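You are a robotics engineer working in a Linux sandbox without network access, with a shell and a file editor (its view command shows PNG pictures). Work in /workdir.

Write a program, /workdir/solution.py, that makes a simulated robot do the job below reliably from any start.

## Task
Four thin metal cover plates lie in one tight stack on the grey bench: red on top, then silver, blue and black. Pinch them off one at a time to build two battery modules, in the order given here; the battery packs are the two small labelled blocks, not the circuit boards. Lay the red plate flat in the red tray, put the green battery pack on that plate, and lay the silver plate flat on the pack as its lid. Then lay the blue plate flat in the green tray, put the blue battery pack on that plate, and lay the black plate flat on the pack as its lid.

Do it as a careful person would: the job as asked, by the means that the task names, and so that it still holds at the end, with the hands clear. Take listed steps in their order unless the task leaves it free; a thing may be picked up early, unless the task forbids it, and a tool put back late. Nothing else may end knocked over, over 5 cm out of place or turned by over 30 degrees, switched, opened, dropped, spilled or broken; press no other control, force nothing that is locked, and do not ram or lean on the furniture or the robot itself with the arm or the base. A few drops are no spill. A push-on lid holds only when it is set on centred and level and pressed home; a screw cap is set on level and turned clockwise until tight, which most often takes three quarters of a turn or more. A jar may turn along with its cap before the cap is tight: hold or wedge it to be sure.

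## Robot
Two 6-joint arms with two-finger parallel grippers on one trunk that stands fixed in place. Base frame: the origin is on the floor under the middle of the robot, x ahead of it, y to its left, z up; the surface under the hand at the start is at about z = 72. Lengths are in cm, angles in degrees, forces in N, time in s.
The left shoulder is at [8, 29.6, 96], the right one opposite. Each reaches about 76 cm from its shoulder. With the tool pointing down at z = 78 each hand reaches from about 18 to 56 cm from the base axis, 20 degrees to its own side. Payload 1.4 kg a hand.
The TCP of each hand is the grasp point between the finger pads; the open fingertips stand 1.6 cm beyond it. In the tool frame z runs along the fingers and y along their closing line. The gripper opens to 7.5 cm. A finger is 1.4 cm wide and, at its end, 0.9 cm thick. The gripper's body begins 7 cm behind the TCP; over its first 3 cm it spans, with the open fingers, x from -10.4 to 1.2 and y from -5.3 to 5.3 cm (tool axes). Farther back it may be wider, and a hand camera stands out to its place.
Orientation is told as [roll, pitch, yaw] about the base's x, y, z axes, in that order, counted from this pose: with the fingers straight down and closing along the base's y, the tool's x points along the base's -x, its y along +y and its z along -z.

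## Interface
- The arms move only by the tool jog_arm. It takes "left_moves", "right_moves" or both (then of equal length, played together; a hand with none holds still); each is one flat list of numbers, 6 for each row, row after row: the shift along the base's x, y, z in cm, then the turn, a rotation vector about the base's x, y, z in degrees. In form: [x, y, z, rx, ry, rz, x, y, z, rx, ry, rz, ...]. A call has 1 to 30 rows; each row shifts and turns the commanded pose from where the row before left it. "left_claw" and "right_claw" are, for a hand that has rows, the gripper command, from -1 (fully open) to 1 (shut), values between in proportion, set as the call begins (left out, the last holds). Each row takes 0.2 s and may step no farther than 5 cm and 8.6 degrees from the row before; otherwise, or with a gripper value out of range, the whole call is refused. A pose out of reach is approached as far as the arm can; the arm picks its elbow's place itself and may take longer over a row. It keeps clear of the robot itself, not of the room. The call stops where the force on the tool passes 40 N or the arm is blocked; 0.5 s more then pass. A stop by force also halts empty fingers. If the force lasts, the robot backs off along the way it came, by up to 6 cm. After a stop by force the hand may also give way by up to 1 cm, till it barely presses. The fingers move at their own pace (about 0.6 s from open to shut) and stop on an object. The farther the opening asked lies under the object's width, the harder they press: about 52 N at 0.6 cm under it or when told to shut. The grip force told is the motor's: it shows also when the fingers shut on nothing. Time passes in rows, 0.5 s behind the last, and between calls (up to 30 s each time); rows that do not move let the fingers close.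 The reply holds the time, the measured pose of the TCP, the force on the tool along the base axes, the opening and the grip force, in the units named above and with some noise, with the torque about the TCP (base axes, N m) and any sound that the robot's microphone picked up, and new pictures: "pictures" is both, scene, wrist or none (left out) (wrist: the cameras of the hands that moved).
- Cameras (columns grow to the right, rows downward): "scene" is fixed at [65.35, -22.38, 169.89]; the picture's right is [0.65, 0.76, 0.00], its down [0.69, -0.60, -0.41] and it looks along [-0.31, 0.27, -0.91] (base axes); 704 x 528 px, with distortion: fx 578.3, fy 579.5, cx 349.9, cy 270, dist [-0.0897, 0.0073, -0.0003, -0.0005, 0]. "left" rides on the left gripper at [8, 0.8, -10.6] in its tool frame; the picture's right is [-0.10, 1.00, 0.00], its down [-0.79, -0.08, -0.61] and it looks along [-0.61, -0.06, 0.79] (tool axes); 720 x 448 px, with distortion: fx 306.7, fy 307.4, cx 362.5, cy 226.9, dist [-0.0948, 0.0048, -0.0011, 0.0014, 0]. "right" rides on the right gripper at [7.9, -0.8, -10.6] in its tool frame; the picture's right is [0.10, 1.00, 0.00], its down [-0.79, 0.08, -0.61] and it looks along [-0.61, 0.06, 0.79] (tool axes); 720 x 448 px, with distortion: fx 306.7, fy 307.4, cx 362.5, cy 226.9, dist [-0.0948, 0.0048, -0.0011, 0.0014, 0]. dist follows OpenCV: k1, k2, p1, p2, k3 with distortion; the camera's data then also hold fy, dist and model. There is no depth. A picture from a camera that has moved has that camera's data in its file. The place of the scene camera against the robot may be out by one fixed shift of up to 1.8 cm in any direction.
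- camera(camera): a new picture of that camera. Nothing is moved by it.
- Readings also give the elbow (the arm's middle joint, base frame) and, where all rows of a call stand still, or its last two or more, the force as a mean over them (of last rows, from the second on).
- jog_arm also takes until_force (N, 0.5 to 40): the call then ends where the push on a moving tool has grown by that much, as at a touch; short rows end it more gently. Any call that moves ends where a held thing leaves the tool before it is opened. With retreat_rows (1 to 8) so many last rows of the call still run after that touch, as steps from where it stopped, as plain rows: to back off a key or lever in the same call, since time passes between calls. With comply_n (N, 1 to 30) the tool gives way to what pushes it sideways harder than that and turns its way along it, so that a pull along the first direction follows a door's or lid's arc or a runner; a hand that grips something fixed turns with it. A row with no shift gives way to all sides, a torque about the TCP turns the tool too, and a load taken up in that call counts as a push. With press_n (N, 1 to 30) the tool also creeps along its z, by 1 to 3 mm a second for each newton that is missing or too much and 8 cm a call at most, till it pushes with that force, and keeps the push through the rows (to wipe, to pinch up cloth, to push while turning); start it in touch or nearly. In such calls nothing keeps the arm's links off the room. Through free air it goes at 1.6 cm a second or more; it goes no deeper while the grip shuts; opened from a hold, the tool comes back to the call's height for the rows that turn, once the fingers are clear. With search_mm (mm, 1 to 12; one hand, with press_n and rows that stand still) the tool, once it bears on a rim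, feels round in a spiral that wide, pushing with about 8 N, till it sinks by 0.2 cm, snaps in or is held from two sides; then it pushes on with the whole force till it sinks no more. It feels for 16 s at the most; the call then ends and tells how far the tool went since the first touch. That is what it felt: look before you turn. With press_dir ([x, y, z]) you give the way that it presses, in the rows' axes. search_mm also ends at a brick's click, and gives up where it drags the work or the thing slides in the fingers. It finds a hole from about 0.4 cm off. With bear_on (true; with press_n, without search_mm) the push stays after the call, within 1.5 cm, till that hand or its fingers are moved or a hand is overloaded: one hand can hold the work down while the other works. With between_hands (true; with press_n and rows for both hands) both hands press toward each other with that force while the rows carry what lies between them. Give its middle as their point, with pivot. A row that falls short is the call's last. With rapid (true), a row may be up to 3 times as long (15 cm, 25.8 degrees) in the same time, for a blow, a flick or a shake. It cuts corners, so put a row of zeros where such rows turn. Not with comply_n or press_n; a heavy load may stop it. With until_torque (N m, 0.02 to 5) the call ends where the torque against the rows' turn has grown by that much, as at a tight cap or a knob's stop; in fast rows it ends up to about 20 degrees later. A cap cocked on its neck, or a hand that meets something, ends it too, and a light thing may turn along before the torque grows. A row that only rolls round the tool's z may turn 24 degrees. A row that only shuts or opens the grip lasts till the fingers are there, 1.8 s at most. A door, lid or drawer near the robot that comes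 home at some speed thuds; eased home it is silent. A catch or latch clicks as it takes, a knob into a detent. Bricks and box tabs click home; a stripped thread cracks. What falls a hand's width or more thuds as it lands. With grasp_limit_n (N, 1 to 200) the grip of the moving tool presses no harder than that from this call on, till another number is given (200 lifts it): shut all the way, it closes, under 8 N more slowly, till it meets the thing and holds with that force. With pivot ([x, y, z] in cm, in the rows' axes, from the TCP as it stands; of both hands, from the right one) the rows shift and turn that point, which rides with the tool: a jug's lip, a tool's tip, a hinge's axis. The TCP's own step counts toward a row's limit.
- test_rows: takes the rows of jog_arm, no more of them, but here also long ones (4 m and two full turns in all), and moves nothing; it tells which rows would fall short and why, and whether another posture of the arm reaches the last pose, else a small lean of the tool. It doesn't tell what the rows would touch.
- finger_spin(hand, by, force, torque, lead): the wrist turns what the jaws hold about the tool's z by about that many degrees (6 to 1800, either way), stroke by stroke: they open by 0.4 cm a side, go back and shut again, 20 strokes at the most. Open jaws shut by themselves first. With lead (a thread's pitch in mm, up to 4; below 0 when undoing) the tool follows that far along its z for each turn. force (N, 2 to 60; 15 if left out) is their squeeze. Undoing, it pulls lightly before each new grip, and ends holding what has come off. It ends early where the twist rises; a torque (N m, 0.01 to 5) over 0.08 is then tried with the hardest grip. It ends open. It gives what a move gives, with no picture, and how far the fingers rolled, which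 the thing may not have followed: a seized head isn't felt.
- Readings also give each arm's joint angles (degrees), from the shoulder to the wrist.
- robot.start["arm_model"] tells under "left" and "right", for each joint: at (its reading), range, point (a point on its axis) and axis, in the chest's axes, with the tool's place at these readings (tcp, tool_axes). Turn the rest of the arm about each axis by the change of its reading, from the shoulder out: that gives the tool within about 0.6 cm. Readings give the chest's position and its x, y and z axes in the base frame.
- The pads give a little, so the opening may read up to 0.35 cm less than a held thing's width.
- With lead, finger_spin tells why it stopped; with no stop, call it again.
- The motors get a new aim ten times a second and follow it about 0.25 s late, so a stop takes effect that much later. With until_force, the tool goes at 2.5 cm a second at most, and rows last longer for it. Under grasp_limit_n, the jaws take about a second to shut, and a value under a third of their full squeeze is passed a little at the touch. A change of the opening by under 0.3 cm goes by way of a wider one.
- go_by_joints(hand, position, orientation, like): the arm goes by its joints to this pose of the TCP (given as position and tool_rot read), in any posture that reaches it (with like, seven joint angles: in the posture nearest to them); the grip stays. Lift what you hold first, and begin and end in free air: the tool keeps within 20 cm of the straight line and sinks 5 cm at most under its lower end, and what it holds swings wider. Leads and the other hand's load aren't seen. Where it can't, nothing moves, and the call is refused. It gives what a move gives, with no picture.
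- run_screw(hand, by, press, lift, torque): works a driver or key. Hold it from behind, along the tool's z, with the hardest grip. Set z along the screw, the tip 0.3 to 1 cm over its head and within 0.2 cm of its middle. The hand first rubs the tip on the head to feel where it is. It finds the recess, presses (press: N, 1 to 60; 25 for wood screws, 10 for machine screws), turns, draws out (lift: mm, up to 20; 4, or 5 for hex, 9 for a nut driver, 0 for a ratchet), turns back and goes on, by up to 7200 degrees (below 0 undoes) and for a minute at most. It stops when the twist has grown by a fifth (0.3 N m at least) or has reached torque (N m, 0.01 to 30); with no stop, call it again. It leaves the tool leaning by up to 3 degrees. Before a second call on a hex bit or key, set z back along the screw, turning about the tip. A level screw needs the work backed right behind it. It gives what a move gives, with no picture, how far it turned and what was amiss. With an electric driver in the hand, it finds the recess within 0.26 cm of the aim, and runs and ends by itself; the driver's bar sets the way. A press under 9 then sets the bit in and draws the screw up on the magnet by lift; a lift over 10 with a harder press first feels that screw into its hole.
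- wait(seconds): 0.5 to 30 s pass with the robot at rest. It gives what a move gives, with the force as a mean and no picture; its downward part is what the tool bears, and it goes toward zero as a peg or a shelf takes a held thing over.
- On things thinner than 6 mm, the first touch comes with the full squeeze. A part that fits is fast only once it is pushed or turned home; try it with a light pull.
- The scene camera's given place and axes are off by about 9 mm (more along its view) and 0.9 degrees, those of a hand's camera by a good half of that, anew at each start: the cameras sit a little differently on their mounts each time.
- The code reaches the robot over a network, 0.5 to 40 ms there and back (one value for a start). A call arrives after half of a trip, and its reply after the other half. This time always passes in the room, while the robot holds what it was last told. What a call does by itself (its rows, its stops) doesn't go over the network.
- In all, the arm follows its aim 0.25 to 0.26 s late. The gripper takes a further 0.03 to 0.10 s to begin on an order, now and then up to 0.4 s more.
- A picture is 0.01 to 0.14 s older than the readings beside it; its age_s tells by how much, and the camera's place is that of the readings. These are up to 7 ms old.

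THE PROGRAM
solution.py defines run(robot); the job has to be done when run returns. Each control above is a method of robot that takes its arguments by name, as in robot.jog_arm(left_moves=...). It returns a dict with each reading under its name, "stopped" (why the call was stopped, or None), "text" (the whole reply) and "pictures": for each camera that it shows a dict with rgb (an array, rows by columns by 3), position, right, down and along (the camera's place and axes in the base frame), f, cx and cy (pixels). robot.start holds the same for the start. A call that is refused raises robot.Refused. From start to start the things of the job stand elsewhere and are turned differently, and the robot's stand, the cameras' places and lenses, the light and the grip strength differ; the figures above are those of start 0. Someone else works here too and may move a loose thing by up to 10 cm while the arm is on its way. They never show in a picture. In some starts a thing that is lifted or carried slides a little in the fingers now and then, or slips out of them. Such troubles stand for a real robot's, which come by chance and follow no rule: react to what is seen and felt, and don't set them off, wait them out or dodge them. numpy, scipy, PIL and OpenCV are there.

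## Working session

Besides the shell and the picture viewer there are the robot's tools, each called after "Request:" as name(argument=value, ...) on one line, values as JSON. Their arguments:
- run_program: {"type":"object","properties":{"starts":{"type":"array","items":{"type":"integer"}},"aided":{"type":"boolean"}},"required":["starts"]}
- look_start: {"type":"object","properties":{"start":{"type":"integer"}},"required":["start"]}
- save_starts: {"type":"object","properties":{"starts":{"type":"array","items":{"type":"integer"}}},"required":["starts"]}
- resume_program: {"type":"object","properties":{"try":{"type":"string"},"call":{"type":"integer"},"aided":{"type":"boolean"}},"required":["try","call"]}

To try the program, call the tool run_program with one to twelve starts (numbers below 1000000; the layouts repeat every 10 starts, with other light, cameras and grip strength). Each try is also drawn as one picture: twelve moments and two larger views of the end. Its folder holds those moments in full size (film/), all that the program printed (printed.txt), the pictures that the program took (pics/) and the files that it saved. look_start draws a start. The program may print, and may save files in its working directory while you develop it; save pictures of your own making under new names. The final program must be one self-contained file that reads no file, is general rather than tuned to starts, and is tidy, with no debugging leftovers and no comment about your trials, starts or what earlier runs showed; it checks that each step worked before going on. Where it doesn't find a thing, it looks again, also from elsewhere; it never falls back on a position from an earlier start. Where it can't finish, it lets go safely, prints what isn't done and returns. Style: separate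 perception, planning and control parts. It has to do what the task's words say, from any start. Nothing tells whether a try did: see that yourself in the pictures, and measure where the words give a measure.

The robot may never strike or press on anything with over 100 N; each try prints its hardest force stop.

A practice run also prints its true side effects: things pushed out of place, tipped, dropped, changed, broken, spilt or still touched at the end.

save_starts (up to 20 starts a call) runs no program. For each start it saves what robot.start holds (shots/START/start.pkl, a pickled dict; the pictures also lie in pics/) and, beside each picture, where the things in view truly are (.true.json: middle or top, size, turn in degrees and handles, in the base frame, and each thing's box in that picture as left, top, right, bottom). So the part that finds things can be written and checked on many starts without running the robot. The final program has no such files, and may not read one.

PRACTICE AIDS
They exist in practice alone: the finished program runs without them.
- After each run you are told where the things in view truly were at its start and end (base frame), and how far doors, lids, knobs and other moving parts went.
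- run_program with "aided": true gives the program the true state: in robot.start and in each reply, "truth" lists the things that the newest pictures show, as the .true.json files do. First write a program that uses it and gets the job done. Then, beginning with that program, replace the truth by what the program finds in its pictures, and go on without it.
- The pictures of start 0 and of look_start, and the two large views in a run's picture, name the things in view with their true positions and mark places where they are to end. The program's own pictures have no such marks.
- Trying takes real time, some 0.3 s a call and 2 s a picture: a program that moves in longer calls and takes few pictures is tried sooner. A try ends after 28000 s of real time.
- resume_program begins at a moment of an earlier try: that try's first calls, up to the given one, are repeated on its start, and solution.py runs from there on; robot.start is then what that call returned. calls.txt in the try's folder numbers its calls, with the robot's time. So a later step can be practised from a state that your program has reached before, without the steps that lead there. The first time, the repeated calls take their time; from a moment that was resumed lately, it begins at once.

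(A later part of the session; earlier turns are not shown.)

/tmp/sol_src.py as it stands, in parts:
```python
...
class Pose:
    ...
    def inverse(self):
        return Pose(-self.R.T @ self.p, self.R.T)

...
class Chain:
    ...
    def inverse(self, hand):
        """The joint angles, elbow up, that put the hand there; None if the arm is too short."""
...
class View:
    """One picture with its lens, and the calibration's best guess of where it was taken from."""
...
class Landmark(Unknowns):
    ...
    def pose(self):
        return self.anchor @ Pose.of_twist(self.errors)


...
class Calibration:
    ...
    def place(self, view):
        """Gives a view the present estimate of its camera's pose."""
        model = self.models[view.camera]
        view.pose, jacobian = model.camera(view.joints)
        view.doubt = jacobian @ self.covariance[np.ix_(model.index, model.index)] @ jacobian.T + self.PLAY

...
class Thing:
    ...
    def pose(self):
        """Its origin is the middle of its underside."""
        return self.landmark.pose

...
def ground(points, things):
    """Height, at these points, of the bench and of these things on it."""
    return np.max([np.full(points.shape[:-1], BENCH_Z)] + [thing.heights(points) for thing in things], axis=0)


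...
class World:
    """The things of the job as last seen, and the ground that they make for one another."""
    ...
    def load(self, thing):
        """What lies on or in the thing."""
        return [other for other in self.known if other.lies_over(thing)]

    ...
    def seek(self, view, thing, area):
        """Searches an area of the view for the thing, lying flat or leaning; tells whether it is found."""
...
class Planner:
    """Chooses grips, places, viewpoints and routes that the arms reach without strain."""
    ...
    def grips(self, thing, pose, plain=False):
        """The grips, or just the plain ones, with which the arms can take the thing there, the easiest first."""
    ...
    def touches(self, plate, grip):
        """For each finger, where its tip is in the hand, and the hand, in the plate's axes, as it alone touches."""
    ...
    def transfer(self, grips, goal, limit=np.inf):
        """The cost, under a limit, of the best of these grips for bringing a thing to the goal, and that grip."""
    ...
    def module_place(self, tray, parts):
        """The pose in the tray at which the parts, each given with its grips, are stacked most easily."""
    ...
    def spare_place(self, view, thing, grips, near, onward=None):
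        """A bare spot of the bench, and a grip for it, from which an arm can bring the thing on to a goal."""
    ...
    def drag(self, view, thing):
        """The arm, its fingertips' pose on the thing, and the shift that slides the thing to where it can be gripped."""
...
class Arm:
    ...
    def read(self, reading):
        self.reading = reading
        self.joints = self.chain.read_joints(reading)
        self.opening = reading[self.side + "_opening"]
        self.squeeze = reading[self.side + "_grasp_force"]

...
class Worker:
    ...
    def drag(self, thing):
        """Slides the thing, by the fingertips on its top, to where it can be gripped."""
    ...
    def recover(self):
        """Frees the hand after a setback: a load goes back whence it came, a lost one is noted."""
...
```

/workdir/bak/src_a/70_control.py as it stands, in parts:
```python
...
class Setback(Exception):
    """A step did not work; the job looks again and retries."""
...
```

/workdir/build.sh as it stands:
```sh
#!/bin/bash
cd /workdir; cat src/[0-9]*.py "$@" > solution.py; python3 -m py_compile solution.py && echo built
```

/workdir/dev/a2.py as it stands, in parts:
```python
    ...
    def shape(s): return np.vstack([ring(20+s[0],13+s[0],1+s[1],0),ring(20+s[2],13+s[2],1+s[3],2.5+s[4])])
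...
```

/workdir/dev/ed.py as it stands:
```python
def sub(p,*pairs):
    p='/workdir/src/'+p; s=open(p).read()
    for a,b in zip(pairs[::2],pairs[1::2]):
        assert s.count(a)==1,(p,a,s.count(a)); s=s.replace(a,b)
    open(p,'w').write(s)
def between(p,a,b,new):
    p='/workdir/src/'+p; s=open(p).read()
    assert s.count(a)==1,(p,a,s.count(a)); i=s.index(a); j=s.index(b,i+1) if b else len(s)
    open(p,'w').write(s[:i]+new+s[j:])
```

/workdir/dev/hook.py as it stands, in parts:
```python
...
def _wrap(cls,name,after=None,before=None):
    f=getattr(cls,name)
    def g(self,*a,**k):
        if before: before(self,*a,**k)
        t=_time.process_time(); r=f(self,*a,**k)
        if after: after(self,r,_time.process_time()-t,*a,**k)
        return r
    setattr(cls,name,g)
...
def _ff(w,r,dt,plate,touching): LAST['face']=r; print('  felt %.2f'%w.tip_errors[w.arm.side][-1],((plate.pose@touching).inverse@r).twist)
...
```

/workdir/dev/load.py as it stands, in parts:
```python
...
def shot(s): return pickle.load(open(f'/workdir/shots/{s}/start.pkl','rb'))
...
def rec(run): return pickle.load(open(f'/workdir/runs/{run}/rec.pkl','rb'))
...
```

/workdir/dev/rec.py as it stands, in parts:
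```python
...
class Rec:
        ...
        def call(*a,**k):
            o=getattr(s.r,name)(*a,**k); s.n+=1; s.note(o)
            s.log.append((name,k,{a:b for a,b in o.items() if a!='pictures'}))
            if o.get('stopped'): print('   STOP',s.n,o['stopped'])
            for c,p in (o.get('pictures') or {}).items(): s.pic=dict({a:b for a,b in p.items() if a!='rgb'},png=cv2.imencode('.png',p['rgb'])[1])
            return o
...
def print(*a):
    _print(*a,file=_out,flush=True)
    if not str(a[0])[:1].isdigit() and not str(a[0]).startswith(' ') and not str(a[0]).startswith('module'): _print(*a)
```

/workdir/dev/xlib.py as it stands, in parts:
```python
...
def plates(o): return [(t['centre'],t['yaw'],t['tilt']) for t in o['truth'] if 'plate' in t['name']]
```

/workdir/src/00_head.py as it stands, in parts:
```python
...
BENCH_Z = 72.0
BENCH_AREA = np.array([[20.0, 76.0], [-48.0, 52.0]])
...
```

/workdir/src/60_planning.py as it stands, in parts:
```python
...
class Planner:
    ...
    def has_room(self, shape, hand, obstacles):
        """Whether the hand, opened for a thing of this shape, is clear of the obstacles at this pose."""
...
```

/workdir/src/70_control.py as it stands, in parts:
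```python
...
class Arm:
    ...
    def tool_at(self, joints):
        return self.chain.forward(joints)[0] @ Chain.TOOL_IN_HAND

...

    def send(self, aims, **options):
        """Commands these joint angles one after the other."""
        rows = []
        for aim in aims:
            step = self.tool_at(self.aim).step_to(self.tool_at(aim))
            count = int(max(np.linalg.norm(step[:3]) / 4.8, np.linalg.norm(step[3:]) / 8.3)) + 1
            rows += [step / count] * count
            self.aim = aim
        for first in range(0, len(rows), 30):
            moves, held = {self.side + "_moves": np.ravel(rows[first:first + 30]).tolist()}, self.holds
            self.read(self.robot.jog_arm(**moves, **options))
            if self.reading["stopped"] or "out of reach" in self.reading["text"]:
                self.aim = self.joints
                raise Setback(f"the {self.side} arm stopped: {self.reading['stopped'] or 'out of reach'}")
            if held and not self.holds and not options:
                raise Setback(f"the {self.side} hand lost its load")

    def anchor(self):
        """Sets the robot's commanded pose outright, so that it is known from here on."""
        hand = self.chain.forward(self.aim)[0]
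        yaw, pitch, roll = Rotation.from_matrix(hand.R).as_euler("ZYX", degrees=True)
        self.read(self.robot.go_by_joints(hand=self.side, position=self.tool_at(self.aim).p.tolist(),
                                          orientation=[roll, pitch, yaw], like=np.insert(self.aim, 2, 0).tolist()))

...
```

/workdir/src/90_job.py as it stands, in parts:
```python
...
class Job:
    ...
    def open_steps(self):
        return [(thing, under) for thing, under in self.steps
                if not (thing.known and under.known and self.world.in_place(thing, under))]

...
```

```bash
cd /workdir; cat src/80_handling.py src/90_job.py
```

```text
@dataclass
class Load:
    """What a hand holds, how, and where it came from."""

    thing: Thing
    grip: Grip
    origin: Pose


class Worker:
    """Looks at things, takes them and sets them down, with one arm at a time."""

    PARKED = {"left": Pose.level(30, 48, BENCH_Z + 18, 30), "right": Pose.level(30, -48, BENCH_Z + 18, -30)}

    def __init__(self, robot, world, planner):
        self.robot, self.world, self.planner = robot, world, planner
        self.arms = {side: Arm(robot, world.calibration.models[side]) for side in SIDES}
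        self.tip_errors = {side: [] for side in SIDES}
        self.deeper = 0.0
        self.arm = self.load = None

    def get_ready(self):
        """Parks both arms."""
        for arm in self.arms.values():
            self.arm = arm
            self.park()
            arm.anchor()

    def go(self, side, hand):
        """Brings a hand there over the top of all things, with the other arm out of the way."""
        arm = self.arms[side]
        if self.arm is not arm:
            self.park()
        self.arm = arm
        if arm.hand.p[2] < CARRY_Z - 0.6:
            arm.lift(CARRY_Z + 1 - arm.hand.p[2])
        shunned = [thing.pose.p for thing in self.world.known if self.load and thing.shape is not TRAY]
        arm.follow(self.planner.route(side, arm.joints, arm.joints_for(hand), shunned))

    def park(self):
        if self.arm:
            self.go(self.arm.side, self.PARKED[self.arm.side])
            self.arm = None

    def survey(self):
        """The scene camera's view, with both arms out of it."""
        self.park()
        view = View("scene", self.robot.camera(camera="scene")["pictures"]["scene"])
        self.world.calibration.place(view)
        return view

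    def look(self):
        """The working hand's view, made true by the trays in it."""
        arm = self.arm
        view = View(arm.side, self.robot.camera(camera=arm.side)["pictures"][arm.side], arm.joints)
        self.world.calibration.place(view)
        solids = hand_solids(arm.opening)
        if self.load:
            solids.append(self.load.grip.holding.inverse @ self.load.thing.shape.body)
        view = view.behind([arm.hand @ solid for solid in solids], 7)
        self.world.watch_trays(view, arm.hand)
        return view

    def sight(self, thing):
        """Brings the thing's pose up to date; tells whether it is as it was thought to be."""
        before = thing.pose
        if not self.world.update(self.look(), thing):
            thing.whereabouts = area_around(before.p, 11)
            raise Setback(f"{thing} is not where it was")
        change = before.step_to(thing.pose)
        return np.linalg.norm(change[:3]) < 1.5 and np.linalg.norm(change[3:]) < 10

    def expect(self, thing):
        if not self.sight(thing):
            raise Setback(f"{thing} has moved")

    def tip_error(self):
        """By how much the hand is taken to be higher than it is, as far as it has been felt."""
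        return np.median(self.tip_errors[self.arm.side] or [-0.1])

    def approach(self, thing, side, offset, opening):
        """Comes down, looking, to just over a pose in the thing's axes."""
        hand = thing.pose @ offset
        self.go(side, hand.raised(max(CARRY_Z + 1.5 - hand.p[2], 3.5)))
        self.arm.set_opening(opening)
        self.expect(thing)
        self.arm.slide((thing.pose @ offset).raised(2.5))
        self.expect(thing)

    def touch(self, plate, tip, hand, error):
        """Sets one fingertip on the plate; returns a measure of how high over its face the tip is taken to be."""
        arm = self.arm
        arm.set_opening(2 * abs(tip[1]))
        goal = (plate.pose @ hand).raised(error)
        arm.slide(goal.raised(1.2), goal.raised(0.1))
        give, joints = arm.feel_down(), arm.joints
        arm.lift(1.2)
        return lambda: (plate.pose.inverse @ arm.model.hand(joints) @ tip)[2] + give - plate.shape.size[2]

    def felt_pose(self, plate, grip):
        """The pose for closing on the plate, made true by touching its face with each finger."""
        right, left = self.planner.touches(plate, grip)
        right_error = self.touch(plate, *right, self.tip_error())
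        left_error = self.touch(plate, *left, right_error())
        if abs(right_error() - self.tip_error()) > 0.25:
            right_error = self.touch(plate, *right, right_error())
        self.arm.set_opening(plate.shape.opening)
        self.expect(plate)
        slope, error = np.polyfit([right[0][1], left[0][1]], [right_error(), left_error()], 1)
        if abs(slope) > 0.07:
            raise Setback(f"{plate} does not feel as it looks")
        self.tip_errors[self.arm.side].append(error)
        return plate.pose @ grip.closing.raised(error) @ Pose(R=attitude(0, 0, np.degrees(slope)))

    def pinch(self, plate, grip):
        """Closes the fingers on the edges of a plate, above whatever it lies on."""
        arm, stacked = self.arm, self.world.plate_under(plate)
        goal = self.felt_pose(plate, grip).raised(-self.deeper if stacked else -0.02)
        arm.land(goal, higher=0.035, lower=0.03 if stacked else 0.1)
        arm.set_opening(plate.shape.size[1] - 0.3)
        if stacked and not arm.holds:
            self.deeper = min(self.deeper + 0.02, 0.06)
        drift = arm.hand.p[2] - goal.p[2]
        return drift < 0.07 and (drift > -0.06 or not stacked)

    def clasp(self, thing, grip):
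        """Closes the fingers on the sides of a thing that leaves room for them."""
        goal = (thing.pose @ grip.closing).raised(self.tip_error())
        if thing.shape is PLATE:
            self.arm.land(goal, higher=0.1, lower=0.15)
        else:
            self.arm.slide(goal)
        self.arm.set_opening(thing.shape.size[1] - 0.5)
        return abs(self.arm.opening - thing.shape.size[1]) < 0.45

    def take(self, thing, grip):
        """Grips the thing and lifts it, and it alone, to the carrying height."""
        self.approach(thing, grip.side, grip.closing, thing.shape.opening)
        arm, under = self.arm, self.world.plate_under(thing)
        if not (self.pinch(thing, grip) if grip.shallow else self.clasp(thing, grip)) or not arm.holds:
            raise Setback(f"the fingers did not close well on {thing}")
        origin = thing.pose
        along, _, up = origin.inverse @ arm.hand.p - grip.closing.p
        self.load = Load(thing, replace(grip, holding=grip.holding.shifted([along, 0, up]), spin=arm.joints[5]), origin)
        self.world.lift(thing)
        arm.lift(max(CARRY_Z - origin.p[2], 1.5) + 4 * np.sin(np.radians(origin.tilt)))
        if under and grip.shallow and not self.world.face_shows(self.look(), under):
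            self.deeper = max(self.deeper - 0.02, -0.06)
            raise Setback(f"{under} did not stay behind")

    def over(self, goal):
        """The hand's poses with the load at the carrying height over a goal, and at that goal."""
        cost, goal = self.planner.facing(self.load.grip, goal)
        if np.isinf(cost):
            raise Setback(f"the place for {self.load.thing} is out of reach")
        hand = goal @ self.load.grip.holding
        return hand.raised(max(CARRY_Z - goal.p[2], 1.5)), hand

    def carry(self, under, offset):
        """Brings the load up to its place on another thing, following that if it has been moved."""
        for sideways in (0, 6.5, -6.5):
            before, side = under.pose, self.arm.side
            self.go(side, self.planner.standoff(side, self.over(before @ offset)[0], sideways))
            view = self.look()
            seen = under.known if under.shape is TRAY else self.world.update(view, under)
            if seen and before.distance(under.pose) < 2.5:
                return
        under.whereabouts = area_around(under.pose.p, 11)
        raise Setback(f"{under} is not where it was")

    def set_down(self, goal):
        """Lowers the load at a goal until it is borne, lets go, and looks how it lies."""
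        arm, thing = self.arm, self.load.thing
        above, hand = self.over(goal)
        if above.distance(arm.hand) > 9 or abs(wrapped(above.yaw - arm.hand.yaw)) > 20:
            self.go(arm.side, above)
        arm.slide(above, hand.raised(1.0))
        arm.slide(hand.raised(0.1))
        arm.feel_down()
        arm.relax()
        self.world.put(thing, self.world.rest(thing, arm.hand @ self.load.grip.holding.inverse))
        self.let_go()
        arm.lift(4.5)
        arm.set_opening(FULL_OPENING)
        self.sight(thing)

    def let_go(self):
        self.arm.set_opening(self.load.thing.shape.size[1] + (0.6 if self.load.grip.shallow else 1.2))
        self.load = None

    def drag(self, thing):
        """Slides the thing, by the fingertips on its top, to where it can be gripped."""
        plan = self.planner.drag(self.survey(), thing)
        if plan is None:
            raise Setback(f"there is no way to take {thing}")
        side, offset, shift = plan
        self.approach(thing, side, offset, 0.6)
        self.arm.slide((thing.pose @ offset).raised(self.tip_error() + 0.2))
        self.arm.feel_down()
        thing.whereabouts = area_around(thing.pose.p + shift, 4)
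        self.arm.rub(shift)
        self.arm.lift(5)

    def recover(self):
        """Frees the hand after a setback: a load goes back whence it came, a lost one is noted."""
        arm, load = self.arm, self.load
        if load and arm.holds:
            try:
                self.set_down(load.origin)
            except Setback as setback:
                print(setback)
        if self.load:
            load.thing.whereabouts = area_around(arm.hand.p, 9.5)
            self.let_go()
        elif arm and arm.hand.p[2] < CARRY_Z - 0.6:
            arm.set_opening(min(arm.opening + 1.2, FULL_OPENING))


# ---------------------------------------------------------------------------
# The job
# ---------------------------------------------------------------------------

class Job:
    """Works on the first step that is not done, again and again, until all are seen to be done."""

    PATIENCE = 14
    CALIBRATION_LOOKS = ((14, -75, 0), (11, -30, 25), (11, 0, 0), (9, 45, 0), (9, 90, 0))

    def __init__(self, robot):
        self.world = World(robot.start)
        self.planner = Planner(self.world)
        self.worker = Worker(robot, self.world, self.planner)
        trays, packs, plates = self.world.trays, self.world.packs, self.world.plates
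        self.modules = [(trays["red"], plates["red"], packs["green"], plates["silver"]),
                        (trays["green"], plates["blue"], packs["blue"], plates["black"])]
        self.steps = [step for module in self.modules for step in zip(module[1:], module)]
        self.uncalibrated, self.tries = list(SIDES), Counter()

    def open_steps(self):
        return [(thing, under) for thing, under in self.steps
                if not (thing.known and under.known and self.world.in_place(thing, under))]

    def calibrate(self, side):
        """Looks at the tray on the arm's side from several postures."""
        sign = 1 if side == "left" else -1
        tray = max(self.world.trays.values(), key=lambda tray: sign * tray.pose.p[1])
        for height, turn, lean in self.CALIBRATION_LOOKS:
            hand = self.planner.viewpoint(side, tray.pose.p, height, sign * turn, lean)
            if hand and tray.known:
                self.worker.go(side, hand)
                self.worker.look()
        if tray.known:
            self.uncalibrated.remove(side)

    def confirm(self, thing):
        """Looks at the thing from close by; it counts as lost if it does not show."""
        side = "left" if thing.pose.p[1] > 0 else "right"
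        for turn in (0, 60, -60):
            hand = self.planner.viewpoint(side, thing.pose.p, 9, turn)
            if hand:
                self.worker.go(side, hand)
                if self.world.update(self.worker.look(), thing):
                    return True
        thing.whereabouts = area_around(thing.pose.p, 11)
        return False

    def searches(self, area):
        """Views, and the areas to search in them: first where a thing is likeliest, then everywhere."""
        for part in (BENCH_AREA,) if area is BENCH_AREA else (area, BENCH_AREA):
            if part is BENCH_AREA:
                yield self.worker.survey(), part
            for side, hand in self.planner.sweep(part):
                self.worker.go(side, hand)
                self.worker.arm.set_opening(FULL_OPENING)
                yield self.worker.look(), overlap(part, area_around(hand.p, 20))

    def find(self, thing):
        if not any(self.world.seek(view, thing, area) and self.confirm(thing)
                   for view, area in self.searches(thing.whereabouts)):
            raise Lost(f"{thing} is nowhere to be seen")

    def set_aside(self, thing, grips, onward=None):
        """Lays the thing on a bare spot of the bench: out of the way, or within reach of a goal."""
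        near = thing.pose.p if onward is None else (thing.pose.p + onward.p) / 2
        spot, grip = self.planner.spare_place(self.worker.survey(), thing, grips, near, onward)
        if spot is None:
            raise Setback(f"there is no spare place for {thing}")
        self.worker.take(thing, grip)
        self.worker.set_down(spot)

    def place_on(self, under, thing, grips):
        """Where the thing belongs, in the axes of what is to bear it."""
        if under.shape is not TRAY:
            return Pose().raised(under.shape.size[2])
        later = next(module[2:] for module in self.modules if module[0] is under)
        parts = [(thing, grips)] + [(part, self.planner.grips(part, part.pose)) for part in later if part.known]
        place = self.planner.module_place(under, parts)
        if place is None:
            raise Setback(f"there is no room in {under}")
        return under.pose.inverse @ place

    def work_on(self, thing, under):
        """Makes one move toward laying the thing on the other."""
        in_the_way = [other for other in self.world.load(thing) + self.world.load(under) if other is not thing]
        moved = max(in_the_way, key=lambda other: other.layer, default=thing)
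        grips = self.planner.grips(moved, moved.pose)
        self.tries[moved] += 1
        if not grips or self.tries[moved] > 3 and moved.pose.tilt > 1:
            del self.tries[moved]
            return self.worker.drag(moved)
        if in_the_way:
            return self.set_aside(moved, grips)
        offset = self.place_on(under, thing, grips)
        grip = self.planner.transfer(grips, under.pose @ offset, self.planner.RELAY_COST + grips[0].cost)[1]
        if grip is None:
            return self.set_aside(thing, grips, under.pose @ offset)
        self.worker.take(thing, grip)
        self.worker.carry(under, offset)
        if self.open_steps()[0] != (thing, under):
            raise Setback(f"{under} has been disturbed")
        return self.worker.set_down(under.pose @ offset)

    def advance(self):
        """Does the next thing that there is to do; tells whether the job is seen to be done."""
        lost = [thing for thing in [*self.world.trays.values(), *(step[0] for step in self.steps)] if not thing.known]
        if self.uncalibrated and not any(thing.shape is TRAY for thing in lost):
            self.calibrate(self.uncalibrated[0])
        elif lost:
            self.find(lost[0])
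        elif self.open_steps():
            self.work_on(*self.open_steps()[0])
        else:
            return all([self.confirm(module[-1]) for module in self.modules]) and not self.open_steps()
        return False

    def begin(self):
        self.worker.get_ready()
        view = self.worker.survey()
        for thing in [*self.world.trays.values(), *self.world.packs.values(), self.world.plates["red"]]:
            self.world.seek(view, thing, BENCH_AREA)

    def run(self):
        self.begin()
        fewest_open, patience = len(self.steps), self.PATIENCE
        while patience:
            try:
                self.worker.recover()
                if self.advance():
                    break
            except Setback as setback:
                print(setback)
            except Lost as loss:
                print(loss)
                break
            patience = self.PATIENCE if len(self.open_steps()) < fewest_open else patience - 1
            fewest_open = min(fewest_open, len(self.open_steps()))
        self.worker.recover()
        self.worker.park()
        for thing, under in self.open_steps():
            print(f"Not done: {thing} on {under}.")


def run(robot):
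    Job(robot).run()
```

```bash
cd /workdir; cat dev/hook.py dev/rec.py dev/load.py dev/ed.py dev/t3.py dev/sv.py; ls runs; du -sh runs; df -h /workdir | tail -1
```

```text
# ---- dev hooks ----
def _truth_of(rec,thing,pose):
    key={'tray':'tray','pack':'battery pack','plate':'plate'}[thing.shape.name]
    c=[t for t in (rec.truth or []) if key in t['name'] and 'yaw' in t]
    if not c: return ''
    mid=pose@[0,0,thing.shape.size[2]/2]; t=min(c,key=lambda t:np.linalg.norm((t['centre']-mid)*[1,1,3]))
    return 'err %s yaw %.0f tilt %.0f/%.0f'%(mid-t['centre'],wrapped(pose.yaw-t['yaw']-90*(thing.shape is PACK),180),pose.tilt,t['tilt'])
def _wrap(cls,name,after=None,before=None):
    f=getattr(cls,name)
    def g(self,*a,**k):
        if before: before(self,*a,**k)
        t=_time.process_time(); r=f(self,*a,**k)
        if after: after(self,r,_time.process_time()-t,*a,**k)
        return r
    setattr(cls,name,g)
R=None; LAST={}
def _keep(w,view,dt):
    arm=w.arm if view.camera!='scene' else None
    R.views.append(dict(n=R.n,cam=view.camera,pic=R.pic,joints=view.joints,opening=arm.opening if arm else None,pose=view.pose.twist,doubt=view.doubt,hand=arm.hand.twist if arm else None,hidden=cv2.imencode('.png',view.hidden)[1],
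        held=str(w.load.thing) if w.load else None,things={str(t):(t.pose.twist,t.layer,len(t.stacked_on)) for t in w.world.known},truth=R.truth))
    print('  look v%d %s n%d t%.0f cpu %.1f'%(len(R.views)-1,view.camera,R.n,R.t,dt))
_wrap(Worker,'look',_keep); _wrap(Worker,'survey',_keep)
_fo=fit_outline
def fit_outline(*a):
    LAST['s']=_fo(*a); return LAST['s']
def _tr(w,r,dt,view,thing):
    s=LAST.get('s')
    if r is None and thing.shape is TRAY: return
    if r and thing.shape is TRAY and s.support>.8: return
    print('    track',thing,r,'vis %.2f sup %.2f sur %.0f'%(s.visible,s.support,s.surprise) if s and r is not None else '',_truth_of(R,thing,thing.pose))
_wrap(World,'track',_tr)
def _bf(w,r,dt,*a): LAST['f']=r
_wrap(World,'best_fit',_bf)
def _sk(w,r,dt,view,thing,area):
    f=LAST['f']; print('    seek',thing,r,'cpu %.1f'%dt,'merit %.2f vis %.2f at %s'%(f.merit,f.sighting.visible,f.pose.p) if f else '',_truth_of(R,thing,thing.pose) if r else '')
_wrap(World,'seek',_sk)
_wrap(Worker,'take',before=lambda w,t,g:print(' TAKE',t,'n%d t%.0f'%(R.n,R.t),g.side,'shallow' if g.shallow else 'deep','cost %.1f'%g.cost,g.closing.twist))
_wrap(Worker,'drag',before=lambda w,t:print('DRAG',t,'n%d t%.0f'%(R.n,R.t),t.pose.twist))
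_wrap(Planner,'drag',lambda p,r,dt,t:print('  dragplan cpu %.1f'%dt,r and (r[0],r[1].twist,r[2])))
_wrap(Job,'set_aside',before=lambda j,t,g,o=None:print('ASIDE',t,o is not None))
_wrap(Job,'find',before=lambda j,t:print(' FIND',t,'n%d'%R.n,t.whereabouts.ravel()))
_wrap(Planner,'module_place',lambda p,r,dt,tray,parts:print('  module cpu %.1f'%dt,r and (tray.pose.inverse@r).twist))
def _ff(w,r,dt,plate,touching): LAST['face']=r; print('  felt %.2f'%w.tip_errors[w.arm.side][-1],((plate.pose@touching).inverse@r).twist)
_wrap(Worker,'feel_face',_ff)
_wrap(Worker,'pinch',lambda w,r,dt,p,g:print('  pinch',r,'n%d t%.0f'%(R.n,R.t),(LAST['face'].inverse@w.arm.hand).twist,w.arm.opening,w.arm.squeeze))
_wrap(Worker,'clasp',lambda w,r,dt,p,g:print('  clasp',r,'n%d t%.0f'%(R.n,R.t),((p.pose@g.closing).inverse@w.arm.hand).twist,w.arm.opening,w.arm.squeeze))
def _sd(w,goal): LAST['goal']=goal; LAST['thing']=w.load.thing; LAST['hand']=w.over(goal)[1]
_wrap(Worker,'set_down',lambda w,r,dt,goal:print('  RESULT',LAST['thing'],(goal.inverse@LAST['thing'].pose).twist),_sd)
_wrap(Worker,'let_go',before=lambda w:print('  let go n%d t%.0f'%(R.n,R.t),(LAST['hand'].inverse@w.arm.hand).twist if 'hand' in LAST else ''))
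def run(robot):
    global R
    R=Rec(robot)
    try: Job(R).run()
    finally:
        R.save(); print('end n%d t%.0f cpu %.0f'%(R.n,R.t,_time.process_time()))


# ---- dev recorder ----
import pickle, time as _time
np.set_printoptions(precision=2, suppress=True, linewidth=200)
class Rec:
    def __init__(s, robot):
        s.r=robot; s.start=robot.start; s.Refused=robot.Refused; s.n=0; s.log=[]; s.views=[]; s.truth={}; s.t=0; s.note(robot.start)
    def note(s,o):
        if o.get('truth'): s.truth=o['truth']
        s.t=o.get('time_s',s.t)
    def __getattr__(s, name):
        def call(*a,**k):
            o=getattr(s.r,name)(*a,**k); s.n+=1; s.note(o)
            s.log.append((name,k,{a:b for a,b in o.items() if a!='pictures'}))
            if o.get('stopped'): print('   STOP',s.n,o['stopped'])
            for c,p in (o.get('pictures') or {}).items(): s.pic=dict({a:b for a,b in p.items() if a!='rgb'},png=cv2.imencode('.png',p['rgb'])[1])
            return o
        return call
    def save(s):
        st={k:v for k,v in s.start.items() if k!='pictures'}; st['pictures']={c:{a:b for a,b in p.items() if a!='rgb'} for c,p in s.start['pictures'].items()}
        pickle.dump(dict(start=st,log=s.log,views=s.views),open('rec.pkl','wb'))
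_out=open('out.txt','w'); _print=print
def print(*a):
    _print(*a,file=_out,flush=True)
    if not str(a[0])[:1].isdigit() and not str(a[0]).startswith(' ') and not str(a[0]).startswith('module'): _print(*a)
import glob,pickle,os,json,sys
import numpy as np, cv2
np.set_printoptions(precision=2,suppress=True,linewidth=200)
SRC=''.join(open(f).read() for f in sorted(glob.glob('/workdir/src/[0-9]*.py')))
open('/tmp/sol_src.py','w').write(SRC)
exec(compile(SRC,'/tmp/sol_src.py','exec'))
def shot(s): return pickle.load(open(f'/workdir/shots/{s}/start.pkl','rb'))
def show(ims,cols=2,name='a'):
    ims=list(ims); H=max(i.shape[0] for i in ims); W=max(i.shape[1] for i in ims)
    ims=[cv2.copyMakeBorder(i,0,H-i.shape[0],0,W-i.shape[1],0) for i in ims]
    while len(ims)%cols: ims.append(np.zeros_like(ims[0]))
    cv2.imwrite(f'/workdir/pics/{name}.png',np.vstack([np.hstack(ims[k:k+cols]) for k in range(0,len(ims),cols)])[:,:,::-1])
def draw(im,v,shape,pose,col=(255,255,0)):
    for c,_ in shape.contours:
        for p in outline(v,pose,c)[1]:
            if 0<=p[0]<im.shape[1]-1 and 0<=p[1]<im.shape[0]-1: im[int(p[1]+.5),int(p[0]+.5)]=col
def rec(run): return pickle.load(open(f'/workdir/runs/{run}/rec.pkl','rb'))
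def getview(run,V):
    if 'png' in V['pic']: rgb=cv2.imdecode(V['pic']['png'],1)
    else:
        fs=[f for f in glob.glob(f"/workdir/runs/{run}/pics/*_{V['cam']}.json") if np.abs(np.array(json.load(open(f))['position'])-V['pic']['position']).max()<.012]
        if not fs: return None
        rgb=cv2.imread(fs[0][:-4]+'png')[:,:,::-1].copy()
    v=View(V['cam'],dict(V['pic'],rgb=rgb),V['joints']); v.pose=Pose.of_twist(V['pose']); v.doubt=V['doubt']; v.rgb=rgb
    return v
def crop(v,p,half=80,size=280,im=None):
    c=v.project(np.array(p)); return cv2.resize(cv2.getRectSubPix(v.rgb if im is None else im,(2*half,2*half),(float(c[0]),float(c[1]))),(size,size),interpolation=cv2.INTER_CUBIC)
def world_of(r,V):
    st=dict(r['start']); W=World(st)
    for t in W.things:
        if str(t) in V['things']:
            tw,layer,ns=V['things'][str(t)]; W.put(t,Pose.of_twist(tw)); t.layer=layer
            if not ns: t.stacked_on=()
    return W
def gv(run,r,i):
    V=r['views'][i]; v=getview(run,V)
    if 'hidden' in V: v.hidden=cv2.imdecode(V['hidden'],0)
    return v,world_of(r,V),V
def annotated(v,W,hid=True):
    im=v.rgb.copy()
    if hid: cv2.drawContours(im,cv2.findContours(v.hidden,cv2.RETR_LIST,cv2.CHAIN_APPROX_NONE)[0],-1,(255,0,255),1)
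    for t in W.known: draw(im,v,t.shape,t.pose)
    return im
def sub(p,*pairs):
    p='/workdir/src/'+p; s=open(p).read()
    for a,b in zip(pairs[::2],pairs[1::2]):
        assert s.count(a)==1,(p,a,s.count(a)); s=s.replace(a,b)
    open(p,'w').write(s)
def between(p,a,b,new):
    p='/workdir/src/'+p; s=open(p).read()
    assert s.count(a)==1,(p,a,s.count(a)); i=s.index(a); j=s.index(b,i+1) if b else len(s)
    open(p,'w').write(s[:i]+new+s[j:])
exec(open('/workdir/dev/load.py').read())
r=rec(sys.argv[1]); a,b=int(sys.argv[2]),int(sys.argv[3]); side=sys.argv[4] if len(sys.argv)>4 else 'right'
ch=Chain(r['start'],side)
for i in range(a,b):
    n,k,o=r['log'][i-1]
    if n=='camera': print(i,'cam'); continue
    print(i,len(k.get(side+'_moves',[]))//6,k.get(side+'_claw',''),o[side+'_position'],ch.read_joints(o),o[side+'_contact_force'],o[side+'_opening'])
exec(open('/workdir/dev/load.py').read())
run=sys.argv[1]; r=rec(run); ims=[]
for i in sys.argv[2:]:
    v,W,V=gv(run,r,int(i.rstrip('r'))); im=v.rgb.copy() if i.endswith('r') else annotated(v,W); cv2.putText(im,i,(5,20),0,.7,(255,255,0),2); ims.append(im)
show(ims,2 if len(ims)>1 else 1)
002_start0
003_start0
004_start0
004_start17
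004_start27
004_start7
005_start1
006_start0
006_start2
006_start3
006_start4
006_start6
006_start9
007_start6
008_start6
008_start9
009_start6
009_start9
010_start3
010_start6
011_start2
011_start3
011_start6
012_start1
012_start3
012_start5
012_start8
013_start6
014_start6
015_start0
015_start1
015_start2
015_start3
015_start4
015_start9
283M	runs
/dev/vda        252G  1.8G   80G   3% /
```

```bash
cd /workdir; python3 - <<'E'
s=open('dev/hook.py').read()
s=s.replace("_wrap(Planner,'drag',lambda p,r,dt,t:","_wrap(Planner,'drag',lambda p,r,dt,v,t:")
s=s.replace("""def _ff(w,r,dt,plate,touching): LAST['face']=r; print('  felt %.2f'%w.tip_errors[w.arm.side][-1],((plate.pose@touching).inverse@r).twist)
_wrap(Worker,'feel_face',_ff)""","""def _ff(w,r,dt,plate,grip): LAST['face']=r; print('  felt %.2f deeper %.2f'%(w.tip_errors[w.arm.side][-1],w.deeper),((plate.pose@grip.closing).inverse@r).twist)
_wrap(Worker,'felt_pose',_ff)
_wrap(Arm,'feel_down',lambda a,r,dt:print('    give %.2f'%r))
_wrap(Planner,'spare_place',lambda p,r,dt,*a:print('  spare cpu %.1f'%dt,r[0] and r[0].twist))""")
open('dev/hook.py','w').write(s)
s=open('dev/rec.py').read()
s=s.replace("""        pickle.dump(dict(start=st,log=s.log,views=s.views),open('rec.pkl','wb'))""","""        pickle.dump(dict(start=st,log=s.log,views=[]),open('rec.pkl','wb'))
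        for k in range(0,len(s.views),50): pickle.dump(s.views[k:k+50],open('views%02d.pkl'%(k//50),'wb'))""")
open('dev/rec.py','w').write(s)
s=open('dev/load.py').read()
s=s.replace("def rec(run): return pickle.load(open(f'/workdir/runs/{run}/rec.pkl','rb'))","""def rec(run):
    r=pickle.load(open(f'/workdir/runs/{run}/rec.pkl','rb'))
    for f in sorted(glob.glob(f'/workdir/runs/{run}/views*.pkl')): r['views']+=pickle.load(open(f,'rb'))
    return r""")
open('dev/load.py','w').write(s)
E
cat > dev/p1.py <<'E'
exec(open('/workdir/dev/load.py').read())
import time
def T(name,f):
    t=time.process_time(); r=f(); print('  ',name,'%.1fs'%(time.process_time()-t),end=' '); return r
for s in map(int,sys.argv[1:]):
    st=shot(s); W=World(st); P=Planner(W); v=View('scene',st['pictures']['scene']); W.calibration.place(v)
    for t in [*W.trays.values(),*W.packs.values(),W.plates['red']]: W.seek(v,t,BENCH_AREA)
    print('start',s,[str(t) for t in W.things if not t.known])
    if not all(t.known for t in W.things): continue
    red=W.plates['red']
    g=T('grips',lambda:P.grips(red,red.pose)); print(len(g),g[0].side,g[0].shallow,g[0].cost,g[0].closing.twist)
    print([ (a,b.twist) for a,b in P.touches(red,g[0])])
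    parts=[(red,g)]+[(p,T('grips',lambda:P.grips(p,p.pose))) for p in (W.packs['green'],W.plates['silver'])]
    m=T('module',lambda:P.module_place(W.trays['red'],parts)); print((W.trays['red'].pose.inverse@m).twist,[P.transfer(gg,m)[0] for _,gg in parts])
    r=T('spare',lambda:P.spare_place(v,red,g,red.pose.p)); print(r[0].twist)
    r=T('drag',lambda:P.drag(v,red)); print(r and (r[0],r[1].twist,r[2]))
E
python3 dev/p1.py 0 1 5 7 8
```

```text
start 0 []
   grips 1.0s 210 right False 0.25 [ 0.   0.  -0.2  0.   0.   0. ]
[(array([-0. , -2.2,  0. ]), array([0.14, 0.77, 0.3 , 2.5 , 0.  , 0.  ])), (array([-0. ,  2.2,  0. ]), array([ 0.14, -0.77,  0.3 , -2.5 ,  0.  ,  0.  ]))]
   grips 0.2s    grips 0.8s    module 2.0s [  2.   -0.    0.4  -0.   -0.  135. ] [np.float64(0.26473798740572646), np.float64(0.17330183426800808), np.float64(0.5675608565651566)]
   spare 0.3s [ 33. -27.  72.   0.   0.  90.]
   drag 4.6s ('right', array([  2.7 ,  -0.46,   0.2 ,   0.  ,   0.  , -89.73]), array([0.26, 1.48, 0.  ]))
start 1 []
   grips 1.3s 210 right False 0.25 [ 0.   0.  -0.2  0.   0.   0. ]
[(array([-0. , -2.2,  0. ]), array([0.14, 0.77, 0.3 , 2.5 , 0.  , 0.  ])), (array([-0. ,  2.2,  0. ]), array([ 0.14, -0.77,  0.3 , -2.5 ,  0.  ,  0.  ]))]
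   grips 0.2s    grips 0.8s    module 0.7s [ 0.   0.   0.4  0.   0.  90. ] [np.float64(0.4851306576683643), np.float64(0.05293683789559978), np.float64(0.7872097230251369)]
   spare 0.8s [ 45. -39.  72.   0.   0.  90.]
   drag 2.8s ('right', array([ -2.7 ,   0.47,   0.2 ,   0.01,  -0.  , -89.88]), array([-0.26, -1.48, -0.  ]))
start 5 []
   grips 1.3s 210 right False 0.25 [ 0.   0.  -0.2  0.   0.   0. ]
[(array([-0. , -2.2,  0. ]), array([0.14, 0.77, 0.3 , 2.5 , 0.  , 0.  ])), (array([-0. ,  2.2,  0. ]), array([ 0.14, -0.77,  0.3 , -2.5 ,  0.  ,  0.  ]))]
   grips 0.2s    grips 0.7s    module 1.2s [ 0.  -0.   0.4  0.   0.   0. ] [np.float64(0.47271997225855844), np.float64(0.13651090630691065), np.float64(0.7717461014329154)]
   spare 0.5s [ 36. -30.  72.   0.   0.  90.]
   drag 5.4s ('right', array([  2.7 ,  -0.45,   0.2 ,  -0.  ,  -0.  , -89.37]), array([0.26, 1.48, 0.  ]))
start 7 []
   grips 1.2s 210 right False 0.25 [ 0.   0.  -0.2  0.   0.   0. ]
[(array([-0. , -2.2,  0. ]), array([0.14, 0.77, 0.3 , 2.5 , 0.  , 0.  ])), (array([-0. ,  2.2,  0. ]), array([ 0.14, -0.77,  0.3 , -2.5 ,  0.  ,  0.  ]))]
   grips 0.3s    grips 0.7s    module 1.8s [  0.    0.    0.4  -0.    0.  135. ] [np.float64(0.29697640579561296), np.float64(0.05719636592546266), np.float64(0.5993012473118974)]
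   spare 0.3s [ 36. -21.  72.   0.   0.  90.]
   drag 4.8s ('right', array([  2.7 ,  -0.53,   0.2 ,   0.  ,  -0.01, -91.15]), array([ 0.26,  1.48, -0.  ]))
start 8 []
   grips 1.0s 210 right False 0.25 [ 0.   0.  -0.2  0.   0.   0. ]
[(array([-0. , -2.2,  0. ]), array([0.14, 0.77, 0.3 , 2.5 , 0.  , 0.  ])), (array([-0. ,  2.2,  0. ]), array([ 0.14, -0.77,  0.3 , -2.5 ,  0.  ,  0.  ]))]
   grips 0.2s    grips 0.5s    module 2.0s [ -2.    0.    0.4   0.   -0.  120. ] [np.float64(0.38749232100384695), np.float64(0.024335558373050875), np.float64(0.6898992930916819)]
   spare 0.4s [ 36. -21.  72.   0.   0.  90.]
   drag 4.7s ('right', array([  2.7 ,  -0.47,   0.2 ,  -0.01,   0.  , -89.88]), array([ 0.26,  1.48, -0.  ]))
```

```bash
cd /workdir; python3 - <<'E'
exec(open('dev/ed.py').read())
between('60_planning.py','    def has_room(','    @staticmethod\n    def plate_grips','''    def has_room(self, shape, hand, obstacles):
        """Whether the hand is clear of the obstacles at this pose, from opened for that shape to shut on it."""
        inner, outer = shape.size[1] / 2 - 0.3, shape.opening / 2
        layers = ((0.0, -0.4, 0.3, outer + 0.55), (0.9, -0.9, 1.1, outer + 0.8), (2.2, -1.0, 1.4, outer + 1.0))
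        points = hand @ np.array([[x, sign * y, z] for z, back, front, reach in layers for x, y, sign in
                                  product(np.linspace(back, front, 5), np.linspace(inner, reach, 7), (-1, 1))])
        clear = points[:, 2] > ground(points, obstacles) - 0.05
        return clear.all() and (hand @ self.HAND_CORNERS)[:, 2].min() > BENCH_Z + 3.5

''')
E
python3 dev/p1.py 0 1 5 | grep -v '^\[(array'
```

```text
start 0 []
   grips 0.7s 30 right True 0.55 [0.  0.  0.1 0.  0.  0. ]
   grips 0.3s    grips 0.6s    module 1.7s [  2.   -0.    0.4  -0.   -0.  135. ] [np.float64(0.5676608745528786), np.float64(0.17330183426800808), np.float64(0.5675608565651566)]
   spare 0.5s [ 33. -27.  72.   0.   0.  90.]
   drag 4.2s ('right', array([  0.01,  -1.2 ,   0.2 ,   0.  ,   0.  , -89.73]), array([ 1.5, -0. ,  0. ]))
start 1 []
   grips 0.7s 30 right True 0.55 [0.  0.  0.1 0.  0.  0. ]
   grips 0.2s    grips 0.5s    module 0.6s [ 0.   0.   0.4  0.   0.  90. ] [np.float64(0.7851307375719602), np.float64(0.05293683789559978), np.float64(0.7872097230251369)]
   spare 0.9s [ 45. -39.  72.   0.   0.  90.]
   drag 2.9s ('right', array([  0.  ,  -1.2 ,   0.2 ,   0.01,  -0.  , -89.88]), array([ 1.5, -0. , -0. ]))
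start 5 []
   grips 0.7s 30 right True 0.55 [0.  0.  0.1 0.  0.  0. ]
   grips 0.3s    grips 0.6s    module 1.0s [ 0.  -0.   0.4  0.   0.   0. ] [np.float64(0.7727200172046393), np.float64(0.13651090630691065), np.float64(0.7717461014329154)]
   spare 0.6s [ 36. -30.  72.   0.   0.  90.]
   drag 4.5s ('right', array([  0.01,  -1.2 ,   0.2 ,  -0.  ,  -0.  , -89.37]), array([ 1.5, -0. , -0. ]))
```

```bash
cd /workdir; python3 - <<'E'
exec(open('dev/ed.py').read())
sub('70_control.py','''    def send(self, aims, **options):''','''    def call(self, control, **arguments):
        try:
            self.read(control(**arguments))
        except self.robot.Refused as refusal:
            self.aim = self.joints
            raise Setback(f"the {self.side} arm refused: {refusal}") from refusal

    def send(self, aims, **options):''',
'self.read(self.robot.jog_arm(**moves, **options))','self.call(self.robot.jog_arm, **moves, **options)',
'''        self.read(self.robot.go_by_joints(hand=self.side, position=self.tool_at(self.aim).p.tolist(),
                                          orientation=[roll, pitch, yaw], like=np.insert(self.aim, 2, 0).tolist()))''',
'''        self.call(self.robot.go_by_joints, hand=self.side, position=self.tool_at(self.aim).p.tolist(),
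                  orientation=[roll, pitch, yaw], like=np.insert(self.aim, 2, 0).tolist())''')
between('90_job.py','    def run(self):','def run(robot)','''    def attempt(self, action):
        """Frees the hand and tries an action; a setback is only told, as the next look shows what it has left."""
        try:
            self.worker.recover()
            return action()
        except Setback as setback:
            print(setback)
            return None

    def run(self):
        fewest_open, patience = len(self.steps), self.PATIENCE
        self.attempt(self.begin)
        try:
            while patience and not self.attempt(self.advance):
                patience = self.PATIENCE if len(self.open_steps()) < fewest_open else patience - 1
                fewest_open = min(fewest_open, len(self.open_steps()))
        except Lost as loss:
            print(loss)
        self.attempt(self.worker.park)
        for thing, under in self.open_steps():
            print(f"Not done: {thing} on {under}.")


''')
E
./build.sh dev/rec.py dev/hook.py
```

```text
built
```

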